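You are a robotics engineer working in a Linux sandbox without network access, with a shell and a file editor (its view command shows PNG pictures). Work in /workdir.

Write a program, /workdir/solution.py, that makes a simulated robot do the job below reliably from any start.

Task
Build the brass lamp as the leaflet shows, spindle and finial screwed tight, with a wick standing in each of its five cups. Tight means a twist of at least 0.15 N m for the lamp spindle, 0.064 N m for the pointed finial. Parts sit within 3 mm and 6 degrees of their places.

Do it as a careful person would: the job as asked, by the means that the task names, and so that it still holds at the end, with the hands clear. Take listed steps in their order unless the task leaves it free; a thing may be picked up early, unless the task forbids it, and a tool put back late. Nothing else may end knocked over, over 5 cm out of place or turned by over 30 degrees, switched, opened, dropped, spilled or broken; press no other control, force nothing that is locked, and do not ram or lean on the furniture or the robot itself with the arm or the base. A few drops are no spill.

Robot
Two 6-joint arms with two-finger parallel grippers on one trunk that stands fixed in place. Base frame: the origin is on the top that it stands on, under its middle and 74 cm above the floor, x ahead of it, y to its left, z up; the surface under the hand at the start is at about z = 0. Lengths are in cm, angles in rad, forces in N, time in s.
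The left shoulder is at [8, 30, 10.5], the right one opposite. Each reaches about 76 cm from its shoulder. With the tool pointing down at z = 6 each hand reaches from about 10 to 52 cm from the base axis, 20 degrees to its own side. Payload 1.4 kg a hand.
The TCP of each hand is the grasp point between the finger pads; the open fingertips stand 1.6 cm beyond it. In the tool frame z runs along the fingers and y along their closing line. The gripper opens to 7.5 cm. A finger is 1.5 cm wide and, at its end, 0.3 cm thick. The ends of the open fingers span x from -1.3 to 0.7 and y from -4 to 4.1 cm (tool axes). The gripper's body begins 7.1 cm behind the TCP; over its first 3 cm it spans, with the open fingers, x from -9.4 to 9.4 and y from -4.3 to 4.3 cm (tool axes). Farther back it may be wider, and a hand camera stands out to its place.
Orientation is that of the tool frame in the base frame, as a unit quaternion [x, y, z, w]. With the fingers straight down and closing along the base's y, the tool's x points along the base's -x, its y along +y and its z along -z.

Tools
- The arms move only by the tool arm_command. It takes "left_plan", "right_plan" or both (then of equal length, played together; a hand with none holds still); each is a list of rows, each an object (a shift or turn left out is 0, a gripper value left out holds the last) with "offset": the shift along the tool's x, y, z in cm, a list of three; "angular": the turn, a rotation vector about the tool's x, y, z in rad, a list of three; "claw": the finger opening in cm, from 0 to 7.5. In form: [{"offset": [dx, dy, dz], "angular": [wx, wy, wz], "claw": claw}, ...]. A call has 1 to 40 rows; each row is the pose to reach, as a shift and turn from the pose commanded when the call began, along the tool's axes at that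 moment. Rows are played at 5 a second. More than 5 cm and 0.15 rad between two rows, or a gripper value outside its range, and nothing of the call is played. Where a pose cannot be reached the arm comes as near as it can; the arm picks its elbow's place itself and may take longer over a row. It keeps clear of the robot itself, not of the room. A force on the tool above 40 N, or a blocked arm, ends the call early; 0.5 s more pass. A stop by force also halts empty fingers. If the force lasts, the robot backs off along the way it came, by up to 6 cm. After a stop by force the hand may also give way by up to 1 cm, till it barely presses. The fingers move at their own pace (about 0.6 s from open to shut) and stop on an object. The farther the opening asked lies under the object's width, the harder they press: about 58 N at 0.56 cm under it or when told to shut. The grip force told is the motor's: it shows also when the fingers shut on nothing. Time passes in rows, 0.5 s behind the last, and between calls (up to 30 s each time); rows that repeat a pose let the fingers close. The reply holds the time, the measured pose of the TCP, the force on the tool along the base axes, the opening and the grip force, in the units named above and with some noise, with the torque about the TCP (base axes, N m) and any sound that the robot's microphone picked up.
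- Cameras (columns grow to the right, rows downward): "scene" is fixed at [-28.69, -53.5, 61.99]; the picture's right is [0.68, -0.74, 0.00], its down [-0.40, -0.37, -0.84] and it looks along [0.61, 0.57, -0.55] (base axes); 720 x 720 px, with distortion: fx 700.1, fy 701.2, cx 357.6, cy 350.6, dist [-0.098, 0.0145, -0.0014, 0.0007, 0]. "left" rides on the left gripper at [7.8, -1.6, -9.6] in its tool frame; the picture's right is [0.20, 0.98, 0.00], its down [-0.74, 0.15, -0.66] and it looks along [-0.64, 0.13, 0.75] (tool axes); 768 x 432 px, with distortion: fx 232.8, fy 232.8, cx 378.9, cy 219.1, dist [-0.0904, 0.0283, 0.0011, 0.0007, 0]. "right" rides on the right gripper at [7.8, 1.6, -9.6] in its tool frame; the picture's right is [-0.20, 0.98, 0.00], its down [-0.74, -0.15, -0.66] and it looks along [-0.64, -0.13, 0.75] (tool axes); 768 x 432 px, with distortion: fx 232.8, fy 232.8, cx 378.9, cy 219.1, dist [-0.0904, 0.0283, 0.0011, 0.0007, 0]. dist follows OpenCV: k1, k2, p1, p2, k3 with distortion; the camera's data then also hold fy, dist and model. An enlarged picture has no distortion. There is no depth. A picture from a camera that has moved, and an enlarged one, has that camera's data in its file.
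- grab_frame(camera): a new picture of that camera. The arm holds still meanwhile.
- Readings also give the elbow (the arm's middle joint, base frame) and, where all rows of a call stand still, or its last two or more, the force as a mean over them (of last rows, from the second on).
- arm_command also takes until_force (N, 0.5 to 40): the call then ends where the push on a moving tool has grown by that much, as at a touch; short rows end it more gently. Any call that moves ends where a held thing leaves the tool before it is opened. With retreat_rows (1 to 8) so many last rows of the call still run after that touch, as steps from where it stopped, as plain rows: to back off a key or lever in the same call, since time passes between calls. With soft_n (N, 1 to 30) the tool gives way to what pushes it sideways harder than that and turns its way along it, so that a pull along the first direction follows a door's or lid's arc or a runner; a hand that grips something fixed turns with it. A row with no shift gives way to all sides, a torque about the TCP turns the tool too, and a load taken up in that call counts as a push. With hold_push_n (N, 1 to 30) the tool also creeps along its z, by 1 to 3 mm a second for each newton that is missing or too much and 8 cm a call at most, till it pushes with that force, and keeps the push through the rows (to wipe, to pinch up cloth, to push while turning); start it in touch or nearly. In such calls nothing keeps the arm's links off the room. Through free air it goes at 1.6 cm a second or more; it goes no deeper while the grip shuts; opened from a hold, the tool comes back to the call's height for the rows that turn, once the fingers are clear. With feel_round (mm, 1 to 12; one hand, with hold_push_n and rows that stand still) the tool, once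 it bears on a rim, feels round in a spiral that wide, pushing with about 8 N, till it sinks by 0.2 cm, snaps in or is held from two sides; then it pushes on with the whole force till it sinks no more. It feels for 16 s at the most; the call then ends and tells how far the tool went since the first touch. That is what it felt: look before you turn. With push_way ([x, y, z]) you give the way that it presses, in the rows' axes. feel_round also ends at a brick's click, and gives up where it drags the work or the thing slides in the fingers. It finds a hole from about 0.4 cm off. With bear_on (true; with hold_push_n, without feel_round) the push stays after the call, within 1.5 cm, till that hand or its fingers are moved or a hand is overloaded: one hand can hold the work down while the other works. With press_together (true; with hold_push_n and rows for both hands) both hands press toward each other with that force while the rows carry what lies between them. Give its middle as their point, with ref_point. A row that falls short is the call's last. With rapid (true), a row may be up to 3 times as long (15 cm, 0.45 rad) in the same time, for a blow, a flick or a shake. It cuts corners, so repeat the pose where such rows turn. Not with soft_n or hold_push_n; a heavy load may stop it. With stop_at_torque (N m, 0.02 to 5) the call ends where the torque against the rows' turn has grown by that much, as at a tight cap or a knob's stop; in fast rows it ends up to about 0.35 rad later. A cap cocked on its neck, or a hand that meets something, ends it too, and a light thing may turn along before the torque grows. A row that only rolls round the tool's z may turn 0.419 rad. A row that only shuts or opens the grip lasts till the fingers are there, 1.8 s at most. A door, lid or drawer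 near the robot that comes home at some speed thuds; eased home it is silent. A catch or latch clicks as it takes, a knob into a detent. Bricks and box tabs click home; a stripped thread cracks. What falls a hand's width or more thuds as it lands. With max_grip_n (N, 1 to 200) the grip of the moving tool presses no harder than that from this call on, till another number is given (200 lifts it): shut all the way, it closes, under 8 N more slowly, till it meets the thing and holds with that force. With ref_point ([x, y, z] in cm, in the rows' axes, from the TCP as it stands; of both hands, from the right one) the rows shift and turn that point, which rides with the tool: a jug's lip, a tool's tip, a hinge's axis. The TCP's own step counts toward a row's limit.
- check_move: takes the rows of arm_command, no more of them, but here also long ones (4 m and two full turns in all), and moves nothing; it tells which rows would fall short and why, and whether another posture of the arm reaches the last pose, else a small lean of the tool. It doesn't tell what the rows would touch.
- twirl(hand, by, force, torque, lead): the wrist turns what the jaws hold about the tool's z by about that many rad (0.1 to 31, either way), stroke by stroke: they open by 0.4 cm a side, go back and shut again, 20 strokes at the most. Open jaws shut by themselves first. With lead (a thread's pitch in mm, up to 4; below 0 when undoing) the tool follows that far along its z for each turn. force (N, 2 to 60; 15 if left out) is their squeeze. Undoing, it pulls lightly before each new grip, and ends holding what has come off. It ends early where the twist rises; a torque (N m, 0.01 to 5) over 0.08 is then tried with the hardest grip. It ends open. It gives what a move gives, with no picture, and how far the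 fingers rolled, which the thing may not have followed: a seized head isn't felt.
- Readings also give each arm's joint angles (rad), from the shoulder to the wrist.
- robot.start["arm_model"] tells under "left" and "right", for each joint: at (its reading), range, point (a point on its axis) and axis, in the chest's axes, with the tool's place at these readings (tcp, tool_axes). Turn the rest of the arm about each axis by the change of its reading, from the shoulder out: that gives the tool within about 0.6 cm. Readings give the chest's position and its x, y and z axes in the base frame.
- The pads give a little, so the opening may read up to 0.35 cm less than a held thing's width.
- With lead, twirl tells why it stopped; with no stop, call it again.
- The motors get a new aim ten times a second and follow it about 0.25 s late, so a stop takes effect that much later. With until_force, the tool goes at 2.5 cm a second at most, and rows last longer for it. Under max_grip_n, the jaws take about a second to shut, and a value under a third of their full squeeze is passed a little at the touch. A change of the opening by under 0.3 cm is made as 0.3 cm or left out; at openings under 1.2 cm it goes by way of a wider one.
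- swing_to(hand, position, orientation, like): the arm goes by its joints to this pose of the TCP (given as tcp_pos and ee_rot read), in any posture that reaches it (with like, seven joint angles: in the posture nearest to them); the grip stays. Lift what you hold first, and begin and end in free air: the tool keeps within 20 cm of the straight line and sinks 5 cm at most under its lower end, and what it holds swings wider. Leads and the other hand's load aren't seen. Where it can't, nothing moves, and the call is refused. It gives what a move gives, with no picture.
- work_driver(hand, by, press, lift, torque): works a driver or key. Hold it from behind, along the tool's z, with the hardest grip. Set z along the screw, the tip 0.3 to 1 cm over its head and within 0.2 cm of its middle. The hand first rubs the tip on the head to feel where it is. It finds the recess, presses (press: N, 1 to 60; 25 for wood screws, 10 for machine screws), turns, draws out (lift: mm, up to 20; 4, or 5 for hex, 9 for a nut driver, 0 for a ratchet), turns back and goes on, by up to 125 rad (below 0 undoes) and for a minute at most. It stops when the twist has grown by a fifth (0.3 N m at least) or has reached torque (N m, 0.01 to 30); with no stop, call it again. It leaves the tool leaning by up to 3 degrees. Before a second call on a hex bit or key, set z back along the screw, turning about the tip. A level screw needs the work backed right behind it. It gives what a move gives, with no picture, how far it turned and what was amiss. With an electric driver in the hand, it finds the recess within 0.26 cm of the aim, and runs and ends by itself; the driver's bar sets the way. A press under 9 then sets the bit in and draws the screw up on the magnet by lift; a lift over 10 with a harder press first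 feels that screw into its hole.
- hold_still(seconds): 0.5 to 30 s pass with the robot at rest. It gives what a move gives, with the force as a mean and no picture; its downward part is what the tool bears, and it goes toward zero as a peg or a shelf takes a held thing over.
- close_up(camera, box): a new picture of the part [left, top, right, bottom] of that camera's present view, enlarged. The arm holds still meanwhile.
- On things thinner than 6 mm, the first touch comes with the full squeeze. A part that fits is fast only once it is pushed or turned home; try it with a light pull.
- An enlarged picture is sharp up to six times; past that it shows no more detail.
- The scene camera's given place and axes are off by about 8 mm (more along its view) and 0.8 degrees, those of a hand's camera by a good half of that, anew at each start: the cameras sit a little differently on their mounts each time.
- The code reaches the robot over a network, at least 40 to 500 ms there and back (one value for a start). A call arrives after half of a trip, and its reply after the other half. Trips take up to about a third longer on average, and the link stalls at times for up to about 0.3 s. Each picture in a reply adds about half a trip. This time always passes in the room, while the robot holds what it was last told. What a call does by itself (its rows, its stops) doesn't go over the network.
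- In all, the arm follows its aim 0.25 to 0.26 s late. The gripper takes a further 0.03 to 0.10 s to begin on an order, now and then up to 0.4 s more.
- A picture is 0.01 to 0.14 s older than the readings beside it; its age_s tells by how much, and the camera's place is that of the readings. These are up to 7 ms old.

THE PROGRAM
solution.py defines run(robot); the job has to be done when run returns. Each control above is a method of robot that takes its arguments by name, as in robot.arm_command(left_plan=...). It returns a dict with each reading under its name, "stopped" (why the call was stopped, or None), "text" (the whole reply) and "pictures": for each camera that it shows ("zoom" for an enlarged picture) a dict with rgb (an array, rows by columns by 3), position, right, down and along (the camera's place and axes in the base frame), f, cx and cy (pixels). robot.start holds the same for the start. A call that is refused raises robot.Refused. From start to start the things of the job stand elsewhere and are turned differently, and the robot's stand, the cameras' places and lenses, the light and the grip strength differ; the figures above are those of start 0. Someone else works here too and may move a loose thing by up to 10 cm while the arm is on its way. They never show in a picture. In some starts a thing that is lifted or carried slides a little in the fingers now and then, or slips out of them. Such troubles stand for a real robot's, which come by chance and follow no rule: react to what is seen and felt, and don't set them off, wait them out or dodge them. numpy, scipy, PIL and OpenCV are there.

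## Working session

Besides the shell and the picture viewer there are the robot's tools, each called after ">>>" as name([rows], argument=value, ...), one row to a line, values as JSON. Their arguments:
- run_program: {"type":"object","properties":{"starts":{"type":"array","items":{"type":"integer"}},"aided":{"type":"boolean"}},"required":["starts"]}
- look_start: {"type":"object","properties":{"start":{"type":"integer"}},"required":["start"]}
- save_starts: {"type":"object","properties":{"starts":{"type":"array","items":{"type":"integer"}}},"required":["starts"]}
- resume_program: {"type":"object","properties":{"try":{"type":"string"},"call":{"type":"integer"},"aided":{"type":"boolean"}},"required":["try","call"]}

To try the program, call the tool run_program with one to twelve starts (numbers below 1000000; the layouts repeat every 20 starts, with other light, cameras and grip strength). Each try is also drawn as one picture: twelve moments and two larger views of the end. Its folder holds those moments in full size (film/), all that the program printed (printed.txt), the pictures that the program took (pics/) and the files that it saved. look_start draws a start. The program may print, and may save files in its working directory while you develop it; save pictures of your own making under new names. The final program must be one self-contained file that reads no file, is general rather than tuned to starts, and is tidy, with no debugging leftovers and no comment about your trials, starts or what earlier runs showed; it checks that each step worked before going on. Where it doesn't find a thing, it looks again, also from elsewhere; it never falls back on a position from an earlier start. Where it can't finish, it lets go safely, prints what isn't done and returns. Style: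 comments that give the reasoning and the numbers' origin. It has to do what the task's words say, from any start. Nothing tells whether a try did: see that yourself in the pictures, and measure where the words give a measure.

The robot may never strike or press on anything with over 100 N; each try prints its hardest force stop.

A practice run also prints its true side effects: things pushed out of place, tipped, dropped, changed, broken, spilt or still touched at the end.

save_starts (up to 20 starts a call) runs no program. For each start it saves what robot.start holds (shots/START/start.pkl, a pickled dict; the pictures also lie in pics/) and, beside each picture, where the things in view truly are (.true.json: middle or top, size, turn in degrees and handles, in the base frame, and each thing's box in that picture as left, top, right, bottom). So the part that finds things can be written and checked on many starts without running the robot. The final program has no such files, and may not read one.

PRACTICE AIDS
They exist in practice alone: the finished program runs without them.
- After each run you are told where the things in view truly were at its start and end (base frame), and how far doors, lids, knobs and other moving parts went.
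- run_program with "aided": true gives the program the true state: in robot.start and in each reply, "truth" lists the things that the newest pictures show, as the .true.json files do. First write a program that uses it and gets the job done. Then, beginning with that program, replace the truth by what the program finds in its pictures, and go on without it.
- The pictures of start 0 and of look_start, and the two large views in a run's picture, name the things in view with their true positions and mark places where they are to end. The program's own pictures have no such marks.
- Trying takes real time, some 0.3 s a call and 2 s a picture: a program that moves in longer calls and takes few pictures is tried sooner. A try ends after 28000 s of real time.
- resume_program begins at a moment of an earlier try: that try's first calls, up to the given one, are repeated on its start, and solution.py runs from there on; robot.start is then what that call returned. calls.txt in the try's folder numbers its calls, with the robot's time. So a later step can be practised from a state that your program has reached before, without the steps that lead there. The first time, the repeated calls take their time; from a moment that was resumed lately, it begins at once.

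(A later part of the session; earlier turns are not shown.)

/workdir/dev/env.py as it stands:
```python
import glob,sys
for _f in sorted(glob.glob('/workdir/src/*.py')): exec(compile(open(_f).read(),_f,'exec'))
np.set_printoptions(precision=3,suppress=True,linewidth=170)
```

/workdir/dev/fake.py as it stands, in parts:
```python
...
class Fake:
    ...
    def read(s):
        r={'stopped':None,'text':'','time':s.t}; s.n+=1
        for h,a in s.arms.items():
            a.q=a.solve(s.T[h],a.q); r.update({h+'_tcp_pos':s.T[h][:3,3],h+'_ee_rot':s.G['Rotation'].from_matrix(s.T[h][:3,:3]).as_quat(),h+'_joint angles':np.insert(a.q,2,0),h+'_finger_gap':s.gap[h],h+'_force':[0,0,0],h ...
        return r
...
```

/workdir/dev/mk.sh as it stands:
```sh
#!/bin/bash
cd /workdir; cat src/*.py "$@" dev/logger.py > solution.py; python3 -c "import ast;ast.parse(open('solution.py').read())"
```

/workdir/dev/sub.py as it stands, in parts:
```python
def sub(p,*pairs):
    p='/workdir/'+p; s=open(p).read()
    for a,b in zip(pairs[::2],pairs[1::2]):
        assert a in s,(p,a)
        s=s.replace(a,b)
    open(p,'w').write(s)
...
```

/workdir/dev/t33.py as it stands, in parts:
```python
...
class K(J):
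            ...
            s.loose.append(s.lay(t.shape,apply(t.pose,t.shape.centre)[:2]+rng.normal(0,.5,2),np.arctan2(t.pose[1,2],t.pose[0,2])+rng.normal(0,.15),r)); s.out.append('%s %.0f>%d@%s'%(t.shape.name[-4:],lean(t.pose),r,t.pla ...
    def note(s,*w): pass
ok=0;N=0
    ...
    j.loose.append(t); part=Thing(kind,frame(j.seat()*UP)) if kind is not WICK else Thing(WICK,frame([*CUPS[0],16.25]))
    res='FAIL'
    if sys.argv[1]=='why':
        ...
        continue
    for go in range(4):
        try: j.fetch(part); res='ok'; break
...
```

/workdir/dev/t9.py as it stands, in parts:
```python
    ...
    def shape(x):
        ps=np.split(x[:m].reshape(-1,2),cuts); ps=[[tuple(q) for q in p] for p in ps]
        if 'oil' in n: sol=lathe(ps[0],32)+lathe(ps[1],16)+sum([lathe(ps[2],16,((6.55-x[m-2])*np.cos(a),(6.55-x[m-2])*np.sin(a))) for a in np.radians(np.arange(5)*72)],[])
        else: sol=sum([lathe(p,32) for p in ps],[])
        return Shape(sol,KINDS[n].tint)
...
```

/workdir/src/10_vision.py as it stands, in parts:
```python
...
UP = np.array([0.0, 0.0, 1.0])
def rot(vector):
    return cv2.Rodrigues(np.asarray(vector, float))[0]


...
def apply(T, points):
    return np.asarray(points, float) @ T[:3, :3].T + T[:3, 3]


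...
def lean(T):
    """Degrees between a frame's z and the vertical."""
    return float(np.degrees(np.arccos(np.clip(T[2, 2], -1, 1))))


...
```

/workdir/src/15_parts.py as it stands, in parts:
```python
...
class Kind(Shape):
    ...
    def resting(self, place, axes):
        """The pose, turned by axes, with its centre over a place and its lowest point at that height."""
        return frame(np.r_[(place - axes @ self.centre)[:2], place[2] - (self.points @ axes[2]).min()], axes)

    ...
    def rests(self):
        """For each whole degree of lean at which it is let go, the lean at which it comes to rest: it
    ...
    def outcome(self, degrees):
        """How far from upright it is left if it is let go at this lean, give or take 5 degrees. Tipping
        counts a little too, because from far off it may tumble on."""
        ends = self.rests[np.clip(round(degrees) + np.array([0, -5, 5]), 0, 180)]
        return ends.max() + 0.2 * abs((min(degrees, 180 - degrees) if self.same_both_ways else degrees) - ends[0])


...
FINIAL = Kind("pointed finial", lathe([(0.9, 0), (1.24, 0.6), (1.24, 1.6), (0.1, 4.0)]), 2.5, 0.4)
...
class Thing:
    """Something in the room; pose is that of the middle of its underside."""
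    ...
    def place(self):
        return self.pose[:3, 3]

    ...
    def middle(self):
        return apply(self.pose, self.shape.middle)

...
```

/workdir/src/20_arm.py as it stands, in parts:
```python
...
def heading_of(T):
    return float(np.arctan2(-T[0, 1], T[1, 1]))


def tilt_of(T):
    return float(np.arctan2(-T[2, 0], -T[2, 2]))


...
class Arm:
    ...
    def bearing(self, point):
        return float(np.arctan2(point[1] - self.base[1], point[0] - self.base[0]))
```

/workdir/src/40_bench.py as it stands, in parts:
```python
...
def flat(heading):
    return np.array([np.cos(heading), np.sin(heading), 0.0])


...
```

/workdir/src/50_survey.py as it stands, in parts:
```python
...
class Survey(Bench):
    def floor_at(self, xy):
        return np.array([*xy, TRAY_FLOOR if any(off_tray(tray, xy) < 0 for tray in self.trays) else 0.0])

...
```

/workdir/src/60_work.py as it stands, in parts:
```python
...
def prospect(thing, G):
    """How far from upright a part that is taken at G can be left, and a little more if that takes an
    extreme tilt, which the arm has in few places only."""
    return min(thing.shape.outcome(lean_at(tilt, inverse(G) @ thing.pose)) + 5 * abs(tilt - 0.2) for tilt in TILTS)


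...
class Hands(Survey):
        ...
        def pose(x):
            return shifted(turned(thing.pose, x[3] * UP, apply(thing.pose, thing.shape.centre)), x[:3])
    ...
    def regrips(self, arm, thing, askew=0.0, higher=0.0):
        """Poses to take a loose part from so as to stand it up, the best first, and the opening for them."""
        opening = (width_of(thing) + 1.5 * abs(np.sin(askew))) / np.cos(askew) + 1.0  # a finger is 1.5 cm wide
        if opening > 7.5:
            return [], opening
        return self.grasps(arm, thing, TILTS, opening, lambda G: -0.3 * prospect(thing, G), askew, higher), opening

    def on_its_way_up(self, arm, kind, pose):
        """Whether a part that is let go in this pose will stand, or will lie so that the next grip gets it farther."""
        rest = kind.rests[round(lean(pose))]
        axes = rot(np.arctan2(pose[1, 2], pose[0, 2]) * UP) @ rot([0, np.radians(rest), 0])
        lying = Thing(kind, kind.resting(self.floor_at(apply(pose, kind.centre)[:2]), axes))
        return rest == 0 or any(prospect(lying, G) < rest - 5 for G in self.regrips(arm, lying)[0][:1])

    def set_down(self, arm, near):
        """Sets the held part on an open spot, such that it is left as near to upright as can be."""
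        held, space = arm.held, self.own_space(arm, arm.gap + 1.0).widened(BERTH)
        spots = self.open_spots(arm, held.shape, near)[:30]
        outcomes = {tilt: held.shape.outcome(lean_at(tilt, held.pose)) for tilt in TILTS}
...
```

```bash
cd /workdir; export OMP_NUM_THREADS=1; sed -e 's/    def note(s,\*w): pass/    def note(s,*w):\n        if w[0] in("DOWN","grasp","REARRANGE"): print(*[np.round(x,1) if not isinstance(x,str) else x for x in w])\n    def on_its_way_up(s,*a):\n        r=super().on_its_way_up(*a); print("   up?",r,round(lean(a[2])),a[2][:2,3].round()); return r/' -e 's/for go in range(4)/for go in range(1)/' dev/t33.py > /tmp/t33d.py; timeout 500 python3 /tmp/t33d.py 46 47 2>&1 | head -50 | cut -c1-150; python3 - <<'E'
exec(open('/workdir/dev/env.py').read())
print([ (a,int(FINIAL.rests[a])) for a in range(0,181,5)])
print([ (a,round(float(FINIAL.outcome(a)))) for a in range(0,181,5)])
E
```

```text
REARRANGE pointed finial [ 30.5 -22.    1.4] 115.0 0.0 0.0
grasp pointed finial [44.5 34. ]
   up? True 91 [ 29. -21.]
DOWN pointed finial [ 27.8 -21.3   2.7] 10.0 91.3
REARRANGE pointed finial [ 26.6 -21.5   1.6] 90.0 0.0 0.0
grasp pointed finial [17.9 10. ]
   up? True 90 [ 29. -21.]
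DOWN pointed finial [ 27.8 -21.3   2.7] 10.0 90.4
REARRANGE pointed finial [ 27.6 -21.3   1.6] 90.0 0.0 0.0
grasp pointed finial [18.7 34. ]
   up? True 90 [ 29. -21.]
DOWN pointed finial [ 27.5 -21.4   2.6] 34.0 90.5
REARRANGE pointed finial [ 26.9 -21.5   1.6] 90.0 0.0 0.0
grasp pointed finial [36.5 10. ]
   up? True 90 [ 29. -21.]
DOWN pointed finial [ 27.8 -21.3   2.7] 10.0 90.4
REARRANGE pointed finial [ 26.8 -21.6   1.6] 90.0 0.0 0.0
grasp pointed finial [28.6 10. ]
   up? True 90 [ 29. -21.]
DOWN pointed finial [ 27.8 -21.3   2.7] 10.0 90.4
REARRANGE pointed finial [ 26.7 -21.5   1.6] 90.0 0.0 0.0
grasp pointed finial [26.5 10. ]
   up? True 90 [ 29. -21.]
DOWN pointed finial [ 27.8 -21.3   2.7] 10.0 90.4
FAIL 46 pointed finial 115 [ 31. -22.] 3s nial 91>90@[ 29 -21] nial 90>90@[ 29 -21] nial 90>90@[ 29 -21] nial 90>90@[ 29 -21] nial 90>90@[ 29 -21] nia
0 1
[(0, 0), (5, 0), (10, 0), (15, 0), (20, 0), (25, 0), (30, 0), (35, 90), (40, 90), (45, 90), (50, 90), (55, 90), (60, 90), (65, 90), (70, 90), (75, 90), (80, 90), (85, 90), (90, 90), (95, 90), (100, 115), (105, 115), (110, 115), (115, 115), (120, 115), (125, 115), (130, 115), (135, 115), (140, 115), (145, 115), (150, 115), (155, 115), (160, 115), (165, 115), (170, 115), (175, 115), (180, 180)]
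[(0, 0), (5, 1), (10, 2), (15, 3), (20, 4), (25, 5), (30, 96), (35, 101), (40, 100), (45, 99), (50, 98), (55, 97), (60, 96), (65, 95), (70, 94), (75, 93), (80, 92), (85, 91), (90, 90), (95, 116), (100, 118), (105, 117), (110, 116), (115, 115), (120, 116), (125, 117), (130, 118), (135, 119), (140, 120), (145, 121), (150, 122), (155, 123), (160, 124), (165, 125), (170, 126), (175, 192), (180, 180)]
```

```bash
cd /workdir; export OMP_NUM_THREADS=1; python3 - <<'E'
s=open('/tmp/t33d.py').read()
s=s.replace('    def on_its_way_up','''    def regrips(s,arm,t,*a):
        r=super().regrips(arm,t,*a); print('      regrips',t.middle.round(1),'axis %.0f'%np.degrees(np.arctan2(t.pose[1,2],t.pose[0,2])),[(round(np.degrees(heading_of(G))),round(np.degrees(tilt_of(G))),round(prospect(t,G))) for G in r[0][:4]], max([round(np.degrees(tilt_of(G))) for G in r[0]]+[-99])); return r
    def on_its_way_up''')
s=s.replace("    res='FAIL'","    res='FAIL'; print([(tr.place.round(1)) for tr in j.trays], j.foot[:3,3].round(1), [(u.shape.name[-4:],u.place[:2].round()) for u in j.loose])")
open('/tmp/t33d.py','w').write(s)
E
timeout 500 python3 /tmp/t33d.py 46 47 2>&1 | head -24 | cut -c1-250; cat src/30_motion.py | head -120
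```

```text
[array([ 25.1, -29. ,   0. ]), array([25.2, 24.7,  0. ])] [20.7 -3.1  0. ] [('wick', array([ 18., -28.])), ('wick', array([ 17., -33.])), ('wick', array([ 17., -38.])), ('wick', array([ 19., -18.])), ('wick', array([ 18., -23.])), ('nial', array([ 32
      regrips [ 30.5 -22.    1.4] axis -136 [(44, 34, 90), (44, 38, 90), (44, 30, 91), (44, 26, 91)] 38
REARRANGE pointed finial [ 30.5 -22.    1.4] 115.0 0.0 0.0
grasp pointed finial [44.5 34. ]
      regrips [ 27.3 -21.5   1.6] axis -158 [(22, 34, 9), (22, 10, 90), (22, 14, 90), (22, 6, 90)] 34
   up? True 91 [ 29. -21.]
DOWN pointed finial [ 27.8 -21.3   2.7] 10.0 91.3
      regrips [ 26.6 -21.5   1.6] axis -162 [(18, 10, 90), (18, 14, 90), (18, 6, 90), (18, 18, 91)] 30
REARRANGE pointed finial [ 26.6 -21.5   1.6] 90.0 0.0 0.0
grasp pointed finial [17.9 10. ]
      regrips [ 27.3 -21.5   1.6] axis -158 [(22, 34, 9), (22, 10, 90), (22, 14, 90), (22, 6, 90)] 34
   up? True 90 [ 29. -21.]
DOWN pointed finial [ 27.8 -21.3   2.7] 10.0 90.4
      regrips [ 27.6 -21.3   1.6] axis -161 [(19, 34, 9), (19, 10, 90), (19, 14, 90), (19, 6, 90)] 34
REARRANGE pointed finial [ 27.6 -21.3   1.6] 90.0 0.0 0.0
grasp pointed finial [18.7 34. ]
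      regrips [ 27.3 -21.5   1.6] axis -158 [(22, 34, 9), (22, 10, 90), (22, 14, 90), (22, 6, 90)] 34
   up? True 90 [ 29. -21.]
DOWN pointed finial [ 27.5 -21.4   2.6] 34.0 90.5
      regrips [ 26.9 -21.5   1.6] axis -143 [(37, 10, 90), (37, 14, 90), (37, 6, 90), (37, 18, 91)] 30
REARRANGE pointed finial [ 26.9 -21.5   1.6] 90.0 0.0 0.0
grasp pointed finial [36.5 10. ]
      regrips [ 27.3 -21.5   1.6] axis -158 [(22, 34, 9), (22, 10, 90), (22, 14, 90), (22, 6, 90)] 34
   up? True 90 [ 29. -21.]
# --------------------------------------------------------------------------- moving and looking
TURN_SPEED = 0.55  # rad/s; a row may turn by 0.15 rad, and STICK takes up the rest
STICK = np.array([1.0, 1.5, 1.5, 7.5, 8.5, 10.0]) / 1000  # rad by which friction keeps each joint behind its command


class Trouble(Exception):
    """A step did not work."""


class Stopped(Trouble):
    """A move ended before its goal."""


class LampGone(Stopped):
    """The lamp is not where it was, so no move that was planned is safe."""


def between(A, B, w):
    """The pose a share w of the way from A to B: a straight line, turning evenly about the vertical."""
    turn = wrap(heading_of(B) - heading_of(A))
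    rest = rotvec(rot([0, 0, -turn]) @ B[:3, :3] @ A[:3, :3].T)
    return frame(A[:3, 3] + w * (B[:3, 3] - A[:3, 3]), rot([0, 0, w * turn]) @ rot(w * rest) @ A[:3, :3])


def paced(poses, speed):
    """For each row (5 a second) along the given poses, easing in and out: its leg and its share of that."""
    legs = [max(norm(B[:3, 3] - A[:3, 3]) / speed, norm(rotvec(B[:3, :3] @ A[:3, :3].T)) / TURN_SPEED, 1e-6)
            for A, B in zip(poses, poses[1:])]
    ends = np.r_[0, np.cumsum(legs)]
    count = int(np.ceil(ends[-1] * 5)) + (2 if ends[-1] > 0.4 else 0)
    pace = np.minimum(np.minimum(np.arange(1, count + 1), np.arange(count, 0, -1)) / 3, 1)
    for t in np.cumsum(pace) / pace.sum() * ends[-1]:
        k = min(np.searchsorted(ends, t) - 1, len(legs) - 1)
        yield k, (t - ends[k]) / legs[k]


def spaced(poses, speed):
    return [between(poses[k], poses[k + 1], w) for k, w in paced(poses, speed)]


def line(a, b):
    """Points from a to b, 3 mm apart at most."""
    return list(np.linspace(a, b, int(norm(b - a) / 0.3) + 2)[1:])


class Body:
    """The robot's calls, in true poses."""

    def __init__(self, robot):
        self.robot = robot
        self.left, self.right = Arm("left", robot.start), Arm("right", robot.start)

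    def call(self, name, **arguments):
        try:
            reply = getattr(self.robot, name)(**arguments)
        except self.robot.Refused as refusal:
            raise Trouble("the robot refuses %s: %s" % (name, refusal)) from refusal
        if "left_tcp_pos" in reply:
            self.left.take(reply)
            self.right.take(reply)
        return reply

    @staticmethod
    def attempt(step, *arguments):
        """Does a step that the job can go on without. Tells whether it worked."""
        try:
            step(*arguments)
        except LampGone:
            raise
        except Trouble:
            return False
        return True

    def other(self, arm):
        return self.right if arm is self.left else self.left

    @staticmethod
    def rows(start, told):
        rows, last = [], np.zeros(3)
        for T in told:
            step = inverse(start) @ T
            turn = rotvec(step[:3, :3])
            if norm(turn - last) > 4.0:  # past half a turn the vector has jumped to the other way round
                turn *= 1 - 2 * np.pi / max(norm(turn), 1e-9)
            rows.append({"offset": step[:3, 3].tolist(), "angular": turn.tolist()})
            last = turn
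        return rows

    def in_reach(self, arm, postures):
        """Asks the robot whether it can go through these joint angles; it knows its own bulk best."""
        picks = np.unique(np.linspace(0, len(postures) - 1, 40).round().astype(int))
        rows = self.rows(arm.aim, [arm.chain(postures[k])[0] for k in picks])
        return "fall short" not in self.call("check_move", **{arm.side + "_plan": rows})["text"]

    def postures(self, arm, poses, q=None):
        found, q = [], arm.q if q is None else q
        for T in poses:
            q = arm.joints_for(T, q)
            if arm.spare(q) < 0:
                raise Trouble("the %s arm cannot reach %s" % (arm.side, T[:3, 3].round(1)))
            found.append(q)
        return found

    def play(self, arm, postures, **options):
        """Runs through joint angles, a row each. Each joint's command leads it by what friction takes.
        Once the joints are there that lead is dropped, so that they have no cause to creep on."""
        way, last, commands = np.zeros(6), arm.meant, []
        for q in postures:
            way, last = np.clip(way + (q - last) / 0.002, -1, 1), q
            commands.append(q + arm.bias + way * STICK)
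        commands = np.clip(commands + commands[-1:] * 2 + [last + arm.bias], arm.range[:, 0] + 0.01, arm.range[:, 1] - 0.01)
        told = [arm.chain(q)[0] for q in commands]
        while told:
            rows = list(itertools.takewhile(lambda row: norm(row["angular"]) < 2.8, self.rows(arm.aim, told[:40])))
            reply = self.call("arm_command", **{arm.side + "_plan": rows}, **options)
            short = "out of reach" in reply["text"] and norm(arm.told[:3, 3] - told[len(rows) - 1][:3, 3]) > 2.0
            if reply["stopped"] or short:
                arm.aim, arm.meant, arm.bias = arm.told.copy(), arm.q, np.zeros(6)
                raise Stopped(reply["stopped"] or "the %s arm fell short" % arm.side)
            arm.aim, told = told[len(rows) - 1], told[len(rows):]
```

```bash
cd /workdir; export OMP_NUM_THREADS=1; cp -r src /tmp/src_before_lookahead; python3 - <<'E'
exec(open('/workdir/dev/sub.py').read())
sub('src/60_work.py','''        """Whether a part that is let go in this pose will stand, or will lie so that the next grip gets it farther."""
        rest = kind.rests[round(lean(pose))]
        axes = rot(np.arctan2(pose[1, 2], pose[0, 2]) * UP) @ rot([0, np.radians(rest), 0])
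        lying = Thing(kind, kind.resting(self.floor_at(apply(pose, kind.centre)[:2]), axes))
        return rest == 0 or any(prospect(lying, G) < rest - 5 for G in self.regrips(arm, lying)[0][:1])
''','''        """Whether a part that is let go in this pose will stand, or will lie so that the next grip gets it
        farther, even if it ends a little nearer the arm or farther from it than meant."""
        rest, centre = kind.rests[round(lean(pose))], apply(pose, kind.centre)
        axes = rot(np.arctan2(pose[1, 2], pose[0, 2]) * UP) @ rot([0, np.radians(rest), 0])

        def gets_farther(off):
            lying = Thing(kind, kind.resting(self.floor_at((centre + off * flat(arm.bearing(centre)))[:2]), axes))
            return any(prospect(lying, G) < rest - 5 for G in self.regrips(arm, lying)[0][:1])
        return rest == 0 or (gets_farther(-1.5) and gets_farther(1.5))
''')
E
dev/mk.sh; (timeout 570 python3 dev/t33.py 0 60 > /tmp/mc_a.txt 2>&1) & (timeout 570 python3 dev/t33.py 60 120 > /tmp/mc_b.txt 2>&1); wait; grep -h -v '^ok' /tmp/mc_a.txt /tmp/mc_b.txt | cut -c1-250; grep -h ' 46 ' /tmp/mc_a.txt | cut -c1-200
```

```text
FAIL 5 ghee wick 90 [ 19. -39.] 20s !the ghee wick cannot be taken !the ghee wick cannot be taken !the ghee wick cannot be taken !the ghee wick cannot be taken
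FAIL 18 lamp spindle 90 [46. -2.] 22s !the lamp spindle cannot be taken !the lamp spindle cannot be taken !the lamp spindle cannot be taken !the lamp spindle cannot be taken
58 60
FAIL 60 vase piece 88 [44. 19.] 20s !the vase piece cannot be taken !the vase piece cannot be taken !the vase piece cannot be taken !the vase piece cannot be taken
FAIL 102 lamp spindle 90 [46. -7.] 18s !the lamp spindle cannot be taken !the lamp spindle cannot be taken !the lamp spindle cannot be taken !the lamp spindle cannot be taken
58 60
ok 46 pointed finial 115 [ 31. -22.] 9s nial 91>90@[ 32 -22] nial 90>90@[ 32 -22] nial 90>90@[ 32 -22] nial 26>0@[ 20 -45]
```

```bash
cd /workdir; dev/mk.sh dev/e30.py
```

```text
(no output)
```

>>> run_program(starts=[102,82], aided=true)

```text
start 102: the program ran to its end; ended at 1181 s after 776 calls; force stops 0; side effects: none; picture: runs/026_start102/film.png
truly, at the start (base frame, cm): lamp foot middle [24.6, 7.5, 9.2], turned -4.0 degrees; drip dish middle [35.8, 37.8, 1.2], turned -93.0 degrees; bell piece middle [25.0, 24.0, 1.5], turned -93.0 degrees; vase piece middle [37.0, 22.8, 2.0], turned -93.0 degrees; fluted ball middle [25.1, 40.0, 1.4], turned -93.0 degrees; wide ring middle [25.3, 32.0, 1.0], turned -93.0 degrees; lotus piece middle [32.8, 28.3, 1.5], turned -93.0 degrees; five-cup oil dish middle [33.2, -25.2, 1.1], turned -96.0 degrees; ghee wick middle [24.0, -8.4, 1.9], turned 84.0 degrees; ghee wick middle [23.6, -13.4, 1.9], turned 84.0 degrees; ghee wick middle [23.1, -18.4, 1.9], turned 84.0 degrees; ghee wick middle [22.6, -23.3, 1.9], turned 84.0 degrees; ghee wick middle [22.1, -28.3, 1.9], turned 84.0 degrees; lamp spindle middle [37.5, -11.2, 2.6], turned 84.0 degrees; pointed finial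 middle [31.1, -10.6, 2.4], turned 84.0 degrees; red tray middle [31.5, 31.6, 0.6], turned -93.0 degrees
truly, at the end (base frame, cm): lamp foot middle [24.6, 7.5, 9.2], turned -4.0 degrees; drip dish middle [35.8, 37.8, 1.2], turned -93.0 degrees; bell piece middle [25.0, 24.0, 1.5], turned -93.0 degrees; vase piece middle [37.0, 22.8, 2.0], turned -93.0 degrees; fluted ball middle [25.1, 40.0, 1.4], turned -93.0 degrees; wide ring middle [25.3, 32.0, 1.0], turned -93.0 degrees; lotus piece middle [32.8, 28.3, 1.5], turned -93.0 degrees; five-cup oil dish middle [33.3, -25.1, 1.1], turned -97.0 degrees; ghee wick middle [24.1, -8.4, 1.9], turned 84.0 degrees; ghee wick middle [23.6, -13.4, 1.9], turned 84.0 degrees; ghee wick middle [23.1, -18.4, 1.9], turned 84.0 degrees; ghee wick middle [22.6, -23.3, 1.9], turned 84.0 degrees; ghee wick middle [15.7, -11.8, 1.5], turned -135.0 degrees; lamp spindle middle [24.2, -39.9, 2.2], turned -40.0 degrees; pointed finial middle [36.1, -38.0, 2.0], turned 64.0 degrees; red tray middle [31.5, 31.6, 0.6], turned -93.0 degrees
69   1.57] 102.57 0.00 0.00
422 634s DOWN lamp spindle [ 33.53 -11.96   2.6 ] 34.00 91.17
442 658s FOUND lamp spindle [ 33.36 -12.55   1.7 ] 90.62
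right lamp spindle ('91', array([ 33.4, -12.5,   1.7]), ([33.2, -12.4, 1.7], 90)) 442
442 658s REARRANGE lamp spindle [ 33.36 -12.55   1.7 ] 90.62 0.00 0.00
463 698s DOWN lamp spindle [ 31.78 -11.58   2.55] 34.00 90.50
483 723s FOUND lamp spindle [ 31.05 -11.23   1.56] 103.06
right lamp spindle ('103', array([ 31.1, -11.2,   1.6]), ([30.9, -11.1, 1.6], 102)) 483
483 723s REARRANGE lamp spindle [ 31.05 -11.23   1.56] 103.06 0.00 0.00
504 766s DOWN lamp spindle [ 31.91 -11.5    2.67] 34.00 90.58
524 788s FOUND lamp spindle [ 31.56 -12.15   1.7 ] 89.56
right lamp spindle ('90', array([ 31.6, -12.1,   1.7]), ([31.4, -12.0, 1.7], 90)) 524
524 788s REARRANGE lamp spindle [ 31.56 -12.15   1.7 ] 89.56 0.00 0.00
544 829s DOWN lamp spindle [ 24.02 -39.83   2.83] -26.00 22.69
564 856s FOUND lamp spindle [ 24.32 -40.02   2.11] 0.22
right lamp spindle ('0', array([ 24.3, -40. ,   2.1]), ([24.2, -39.9, 2.2], 0)) 564
564 856s REARRANGE ghee wick [ 25.02 -25.2    2.  ] 2.43 0.00 0.00
584 892s DOWN ghee wick [ 42.44 -41.24   1.77] 46.00 77.03
604 918s FOUND ghee wick [ 42.46 -41.55   0.91] 88.85
topple 76 ghee wick ('89', array([ 42.5, -41.6,   0.9]), ([42.4, -41.4, 0.8], 91)) 604
604 918s REARRANGE ghee wick [ 42.46 -41.55   0.91] 88.85 0.00 0.00
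625 947s DOWN ghee wick [ 42.97 -41.42   2.04] 22.00 111.74
645 974s FOUND ghee wick [ 43.01 -41.57   0.87] 88.01
topple 112 ghee wick ('88', array([ 43. , -41.6,   0.9]), ([42.9, -41.4, 0.8], 91)) 645
645 974s REARRANGE ghee wick [ 43.01 -41.57   0.87] 88.01 0.00 0.00
trouble the ghee wick is not where it should be
673 1019s FOUND ghee wick [ 43.03 -41.5    0.86] 89.86
673 1019s REARRANGE ghee wick [ 43.03 -41.5    0.86] 89.86 0.00 0.00
trouble the ghee wick is not where it should be
702 1060s FOUND ghee wick [ 42.95 -41.47   0.88] 89.46
702 1060s REARRANGE ghee wick [ 42.95 -41.47   0.88] 89.46 0.00 0.00
trouble the ghee wick is not where it should be
730 1102s FOUND ghee wick [ 43.08 -41.45   0.89] 88.73
right ghee wick ('89', array([ 43.1, -41.4,   0.9]), ([42.9, -41.4, 0.8], 91)) 730
730 1102s REARRANGE ghee wick [ 43.08 -41.45   0.89] 88.73 0.00 0.00
750 1137s DOWN ghee wick [ 15.76 -11.8    1.96] -30.00 18.05
770 1165s FOUND ghee wick [ 15.85 -12.01   1.5 ] 4.10
right ghee wick ('0', array([ 22.6, -23.4,   1.9]), ([22.6, -23.3, 1.9], 0)) 770
calls 776 sim 1181 real 1123 cpu 355

start 82: the program ran to its end; ended at 791 s after 533 calls; force stops 0; side effects: none; picture: runs/026_start82/film.png
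truly, at the start (base frame, cm): lamp foot middle [24.6, 7.5, 9.2], turned -4.0 degrees; drip dish middle [35.8, 37.8, 1.2], turned -93.0 degrees; vase piece middle [37.0, 22.8, 2.0], turned -93.0 degrees; fluted ball middle [25.1, 40.0, 1.4], turned -93.0 degrees; wide ring middle [25.3, 32.0, 1.0], turned -93.0 degrees; lotus piece middle [32.8, 28.3, 1.5], turned -93.0 degrees; five-cup oil dish middle [33.2, -25.2, 1.1], turned -96.0 degrees; ghee wick middle [24.0, -8.4, 1.9], turned 84.0 degrees; ghee wick middle [23.6, -13.4, 1.9], turned 84.0 degrees; ghee wick middle [23.1, -18.4, 1.9], turned 84.0 degrees; ghee wick middle [22.6, -23.3, 1.9], turned 84.0 degrees; ghee wick middle [22.1, -28.3, 1.9], turned 84.0 degrees; lamp spindle middle [37.5, -11.2, 2.6], turned 84.0 degrees; pointed finial middle [31.1, -10.6, 2.4], turned 84.0 degrees; red tray middle [31.5, 31.6, 0.6], turned -93.0 degrees; red tray middle [30.2, -19.1, 0.6], turned -96.0 degrees
truly, at the end (base frame, cm): lamp foot middle [24.6, 7.5, 9.2], turned -4.0 degrees; drip dish middle [35.8, 37.8, 1.2], turned -93.0 degrees; bell piece middle [25.0, 24.0, 1.5], turned -93.0 degrees; vase piece middle [37.0, 22.8, 2.0], turned -93.0 degrees; fluted ball middle [25.1, 40.0, 1.4], turned -93.0 degrees; wide ring middle [25.3, 32.0, 1.0], turned -93.0 degrees; lotus piece middle [32.8, 28.3, 1.5], turned -93.0 degrees; five-cup oil dish middle [33.2, -25.2, 1.1], turned -96.0 degrees; ghee wick middle [24.1, -8.4, 1.9], turned 84.0 degrees; ghee wick middle [23.6, -13.4, 1.9], turned 84.0 degrees; ghee wick middle [23.1, -18.4, 1.9], turned 84.0 degrees; ghee wick middle [22.6, -23.3, 1.9], turned 84.0 degrees; ghee wick middle [15.6, -11.8, 1.5], turned 154.0 degrees; lamp spindle middle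 [22.3, -42.1, 2.2], turned 102.0 degrees; pointed finial middle [36.1, -37.9, 2.0], turned 63.0 degrees; red tray middle [31.5, 31.6, 0.6], turned -93.0 degrees
ointed finial [ 15.64 -10.84   0.96] 111.94 0.00 0.00
188 281s DOWN pointed finial [15.77 -8.7   2.26] 14.00 115.88
208 304s FOUND pointed finial [16.09 -8.08  0.95] 113.04
topple 115 pointed finial ('113', array([16.1, -8.1,  1. ]), ([16.0, -7.9, 0.9], 115)) 208
208 304s REARRANGE pointed finial [16.09 -8.08  0.95] 113.04 0.00 0.00
227 351s DOWN pointed finial [ 28.05 -37.78   2.29] 14.00 90.65
247 377s FOUND pointed finial [ 28.71 -38.09   1.12] 89.80
right pointed finial ('90', array([ 28.7, -38.1,   1.1]), ([28.5, -37.9, 1.2], 90)) 247
247 377s REARRANGE pointed finial [ 28.71 -38.09   1.12] 89.80 0.00 0.00
267 404s DOWN pointed finial [ 36.3  -38.05   2.43] 46.00 22.06
287 431s FOUND pointed finial [ 36.34 -38.03   1.92] 1.19
right pointed finial ('1', array([ 36.3, -38. ,   1.9]), ([36.1, -37.9, 2.0], 0)) 287
287 431s REARRANGE lamp spindle [ 37.73 -11.35   2.55] 0.00 0.00 0.00
306 463s DOWN lamp spindle [ 43.15 -41.48   2.21] 46.00 75.59
326 492s FOUND lamp spindle [ 41.95 -41.58   1.17] 100.98
topple 76 lamp spindle ('101', array([ 42. , -41.6,   1.2]), ([41.8, -41.4, 1.1], 102)) 326
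326 492s REARRANGE lamp spindle [ 41.95 -41.58   1.17] 100.98 0.00 0.00
347 527s DOWN lamp spindle [ 43.45 -41.57   2.66] 10.00 110.29
367 552s FOUND lamp spindle [ 43.55 -41.83   1.19] 89.72
topple 110 lamp spindle ('90', array([ 43.6, -41.8,   1.2]), ([43.2, -41.6, 1.3], 90)) 367
367 552s REARRANGE lamp spindle [ 43.55 -41.83   1.19] 89.72 0.00 0.00
388 581s DOWN lamp spindle [ 22.3  -42.34   2.59] -30.00 18.59
408 608s FOUND lamp spindle [ 22.45 -42.33   2.13] 0.59
right lamp spindle ('1', array([ 22.4, -42.3,   2.1]), ([22.3, -42.1, 2.2], 0)) 408
408 608s REARRANGE ghee wick [ 22.29 -28.46   1.9 ] 0.00 0.00 0.00
428 637s DOWN ghee wick [ 42.25 -41.19   1.9 ] 46.00 76.41
449 667s FOUND ghee wick [ 42.43 -41.48   0.83] 88.86
topple 76 ghee wick ('89', array([ 42.4, -41.5,   0.8]), ([42.3, -41.3, 0.8], 91)) 449
449 667s REARRANGE ghee wick [ 42.43 -41.48   0.83] 88.86 0.00 0.00
470 698s DOWN ghee wick [ 43.16 -41.48   2.12] 22.00 112.51
490 726s FOUND ghee wick [ 43.09 -41.46   0.78] 89.05
topple 112 ghee wick ('89', array([ 43.1, -41.5,   0.8]), ([42.9, -41.2, 0.8], 91)) 490
490 726s REARRANGE ghee wick [ 43.09 -41.46   0.78] 89.05 0.00 0.00
510 757s DOWN ghee wick [ 15.78 -11.85   2.04] -30.00 18.41
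530 783s FOUND ghee wick [ 15.78 -11.92   1.5 ] 1.63
right ghee wick ('0', array([ 22.8, -23.5,   1.9]), ([22.6, -23.3, 1.9], 0)) 530
calls 533 sim 791 real 720 cpu 198
```

```bash
cd /workdir; grep -n -E "^6[4-9][0-9] |^7[0-4][0-9] " runs/026_start102/printed.txt | cut -c1-170 | head -70; ls runs/026_start102 | head -20; cat dev/logger.py
```

```text
49:645 974s FOUND ghee wick [ 43.01 -41.57   0.87] 88.01
51:645 974s REARRANGE ghee wick [ 43.01 -41.57   0.87] 88.01 0.00 0.00
53:673 1019s FOUND ghee wick [ 43.03 -41.5    0.86] 89.86
54:673 1019s REARRANGE ghee wick [ 43.03 -41.5    0.86] 89.86 0.00 0.00
56:702 1060s FOUND ghee wick [ 42.95 -41.47   0.88] 89.46
57:702 1060s REARRANGE ghee wick [ 42.95 -41.47   0.88] 89.46 0.00 0.00
59:730 1102s FOUND ghee wick [ 43.08 -41.45   0.89] 88.73
61:730 1102s REARRANGE ghee wick [ 43.08 -41.45   0.89] 88.73 0.00 0.00
calls.txt
film
film.png
fit_0175.jpg
fit_0215.jpg
fit_0255.jpg
fit_0295.jpg
fit_0335.jpg
fit_0376.jpg
fit_0417.jpg
fit_0458.jpg
fit_0499.jpg
fit_0539.jpg
fit_0579.jpg
fit_0620.jpg
fit_0745.jpg
log.pkl
notes.txt
pics
printed.txt
import pickle as _pk, time as _time, traceback as _tb
np.set_printoptions(precision=2,suppress=True,linewidth=250)
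LOG=[]; NOTES=[]; _T0=_time.time()
_call=Body.call
def _now():
    for l in LOG[::-1]:
        if 'time' in l[2]: return l[2]['time']
    return 0
STATES={}
def _state(j):
    th=lambda t:t and (t.shape.name,t.pose.copy())
    return dict(arms={a.side:dict(errors=a.errors,meant=a.meant,aim=a.aim,bias=a.bias,watching=a.watching,held=th(a.held)) for a in(j.left,j.right)},
        foot=j.foot,leaflet=j.leaflet,trays=[t.pose for t in j.trays],loose=[th(t) for t in j.loose],built=[th(t) for t in j.built],worker=j.worker and j.worker.side)
#end state
def _resume(robot,start,s):
    class P:
        Refused=robot.Refused
        def __getattr__(self,n): return getattr(robot,n)
    p=P(); p.start=start
    for c,q in start['pictures'].items(): q['rgb']=np.zeros((432,768,3),np.uint8)
    j=Job(p); K={k.name:k for k in ALL_PARTS}; th=lambda t:t and Thing(K[t[0]],t[1])
    for a in(j.left,j.right):
        a.__dict__.update(s['arms'][a.side]); a.held=th(a.held)
    j.foot,j.leaflet=s['foot'],s['leaflet']; j.trays=[Thing(TRAY,T) for T in s['trays']]; j.loose=[th(t) for t in s['loose']]; j.built=[th(t) for t in s['built']]
    j.worker=s['worker'] and getattr(j,s['worker'])
    j.call('hold_still',seconds=0.5)
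    return j
def _logged(self,name,**k):
    STATES[len(LOG)]=_state(self)
    r=_call(self,name,**k)
    LOG.append((name,k,{a:b for a,b in r.items() if a!='pictures'},{c:{a:b for a,b in p.items() if a!='rgb'} for c,p in r.get('pictures',{}).items()}))
    if r['stopped'] and 'torque' not in r['stopped']: _note(self,'STOP',name,r['stopped'][:90])
    for line in r['text'].split('\n'):
        if 'heard' in line: _note(self,'HEARD',line)
    return r
Body.call=_logged
def _note(self,*w):
    s='%d %.0fs '%(len(LOG),_now())+' '.join('%.2f'%x if isinstance(x,(float,np.floating)) else str(x) for x in w); NOTES.append(s)
    with open('notes.txt','a') as f: f.write(s+'\n')
    if w[0].isupper() and w[0]!='SURVEYED': print(s[:150])
Body.note=_note
def _drawn(self,sights,poses):
    ims={}
    for (v,s),C in zip(sights,poses):
        im=ims.setdefault(id(v),v.smooth[:,:,::-1].astype(np.uint8).copy())
        p,n=outline(s,C,v,120)
        if len(p):
            for u in v.pixels(flatten(apply(C,p))): cv2.circle(im,tuple((u*16).astype(int).tolist()),12,(0,255,0),-1,cv2.LINE_AA,4)
    cv2.imwrite('fit_%04d.jpg'%len(LOG),np.hstack([i[::-1,::-1] for i in ims.values()]))
Body.drawn=_drawn
def _shown(self,views,things):
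    ims=[]
    if len(views)<2: return
    for v in views:
        im=v.smooth[:,:,::-1].astype(np.uint8).copy()
        for t in things:
            C=inverse(v.pose)@t.pose; p,n=outline(t.shape,C,v,80)
            if len(p):
                for u in v.pixels(flatten(apply(C,p))): cv2.circle(im,tuple((u*16).astype(int).tolist()),12,(0,255,0),-1,cv2.LINE_AA,4)
        ims.append(im[::-1,::-1])
    ims=ims[:len(ims)//2*2]
    cv2.imwrite('round_%04d.jpg'%len(LOG),np.vstack([np.hstack(ims[::2]),np.hstack(ims[1::2])]))
Body.shown=_shown
_take=Arm.take
def _took(self,r):
    _take(self,r); self.force=np.array(r.get(self.side+'_mean force',r[self.side+'_force'])); self.torque=np.array(r[self.side+'_wrist_torque'])
Arm.take=_took
_run=run
def run(robot):
    try: _run(robot)
    except Exception: print(_tb.format_exc()[-700:])
    finally:
        print('calls',len(LOG),'sim %.0f real %.0f cpu %.0f'%(_now(),_time.time()-_T0,_time.process_time()))
        _pk.dump(LOG,open('log.pkl','wb')); _pk.dump(STATES,open('states.pkl','wb'))
        _pk.dump({k:(v if k!='pictures' else {c:{a:b for a,b in p.items() if a!='rgb'} for c,p in v.items()}) for k,v in robot.start.items()},open('start.pkl','wb'))
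```

```bash
cd /workdir; grep -E "^6[4-9][0-9] |^7[0-4][0-9] " runs/026_start102/notes.txt | cut -c1-170 | head -50; sed -n 645,660p runs/026_start102/calls.txt | cut -c1-120; ls runs/026_start102/pics | sed -n '1,3p;200,203p'
```

```text
641 969s there left 54 0.82 [ 0.24  0.03 -0.19]
645 974s round pointed finial 0.82
645 974s spots [([29.1, -21.1], 0.9), ([28.4, -27.8], 0.8), ([39.2, -25.8], 0.8), ([24.4, -41.6], 0.6), ([36.4, -39.6], 0.6), ([21.9, -25.7], 2.0), ([21.3, -52.0], 1.6), 
645 974s FOUND ghee wick [ 43.01 -41.57   0.87] 88.01
645 974s REARRANGE ghee wick [ 43.01 -41.57   0.87] 88.01 0.00 0.00
647 990s there left 54 0.79 [ 0.15  0.04 -0.1 ]
651 993s there left 54 0.82 [ 0.14  0.02 -0.1 ]
651 993s grasp ghee wick [-17.61  42.  ]
652 993s near five-cup oil dish 0 0.00
652 993s near ghee wick 0 0.00
652 993s near ghee wick 0 0.00
652 993s near pointed finial 15 1.00
652 993s near lamp spindle 0 0.00
652 993s near ghee wick 50 0.91
653 993s place ghee wick [ 0.08 -0.    0.   -0.02] [0.91] [129]
655 996s place ghee wick [ 0.04 -0.04  0.02 -0.02] [0.87] [16]
657 1000s search [ 44.51 -42.04] ['ghee wick']
659 1001s there left 54 0.77 [ 0.18  0.03 -0.13]
664 1006s there left 54 0.76 [ 0.2   0.03 -0.15]
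669 1013s there left 54 0.82 [ 0.22  0.05 -0.15]
673 1019s round pointed finial 0.91
673 1019s spots [([28.7, -21.1], 1.3), ([21.6, -42.3], 1.1), ([27.7, -27.5], 1.1), ([23.2, -40.6], 0.9), ([35.7, -19.4], 0.9), ([26.0, -38.4], 0.8), ([36.0, -39.6], 0.6),
673 1019s FOUND ghee wick [ 43.03 -41.5    0.86] 89.86
673 1019s REARRANGE ghee wick [ 43.03 -41.5    0.86] 89.86 0.00 0.00
675 1029s there left 54 0.78 [ 0.14  0.01 -0.11]
679 1032s there left 54 0.78 [ 0.17  0.03 -0.12]
679 1032s grasp ghee wick [-17.11  42.  ]
680 1032s near five-cup oil dish 0 0.00
680 1032s near ghee wick 0 0.00
680 1032s near ghee wick 0 0.00
680 1032s near pointed finial 11 1.00
680 1032s near lamp spindle 0 0.00
680 1032s near ghee wick 49 0.88
681 1032s place ghee wick [ 0.16 -0.12 -0.1  -0.02] [0.93] [130]
683 1036s place ghee wick [ 0. -0.  0.  0.] [0.] [0]
685 1040s search [ 44.62 -42.07] ['ghee wick']
687 1041s there left 54 0.82 [ 0.16  0.03 -0.12]
692 1046s there left 54 0.78 [ 0.2   0.02 -0.14]
698 1055s there left 54 0.82 [ 0.24  0.03 -0.18]
702 1060s round pointed finial 0.96
702 1060s spots [([24.2, -35.1], 1.2), ([23.9, -37.8], 0.9), ([29.1, -21.1], 0.9), ([24.4, -41.2], 0.8), ([28.7, -27.9], 0.8), ([34.8, -30.8], 0.8), ([39.2, -25.4], 0.8),
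702 1060s FOUND ghee wick [ 42.95 -41.47   0.88] 89.46
702 1060s REARRANGE ghee wick [ 42.95 -41.47   0.88] 89.46 0.00 0.00
704 1076s there left 54 0.78 [ 0.16  0.02 -0.13]
708 1078s there left 54 0.76 [ 0.19  0.01 -0.14]
708 1078s grasp ghee wick [-17.42  42.  ]
709 1078s near five-cup oil dish 0 0.00
709 1078s near ghee wick 0 0.00
709 1078s near ghee wick 0 0.00
709 1078s near pointed finial 14 1.00
645 974.5 s close_up
646 990.1 s arm_command
647 990.2 s grab_frame
648 990.3 s check_move
649 992.9 s arm_command
650 993.0 s check_move
651 993.1 s grab_frame
652 993.2 s grab_frame
653 993.4 s close_up
654 996.4 s arm_command
655 996.5 s close_up
656 997.7 s arm_command
657 1000.4 s arm_command
658 1001.3 s arm_command
659 1001.6 s grab_frame
660 1001.8 s check_move
000_left.json
000_left.png
000_right.json
228_zoom.png
231_left.json
231_left.png
235_left.json
```

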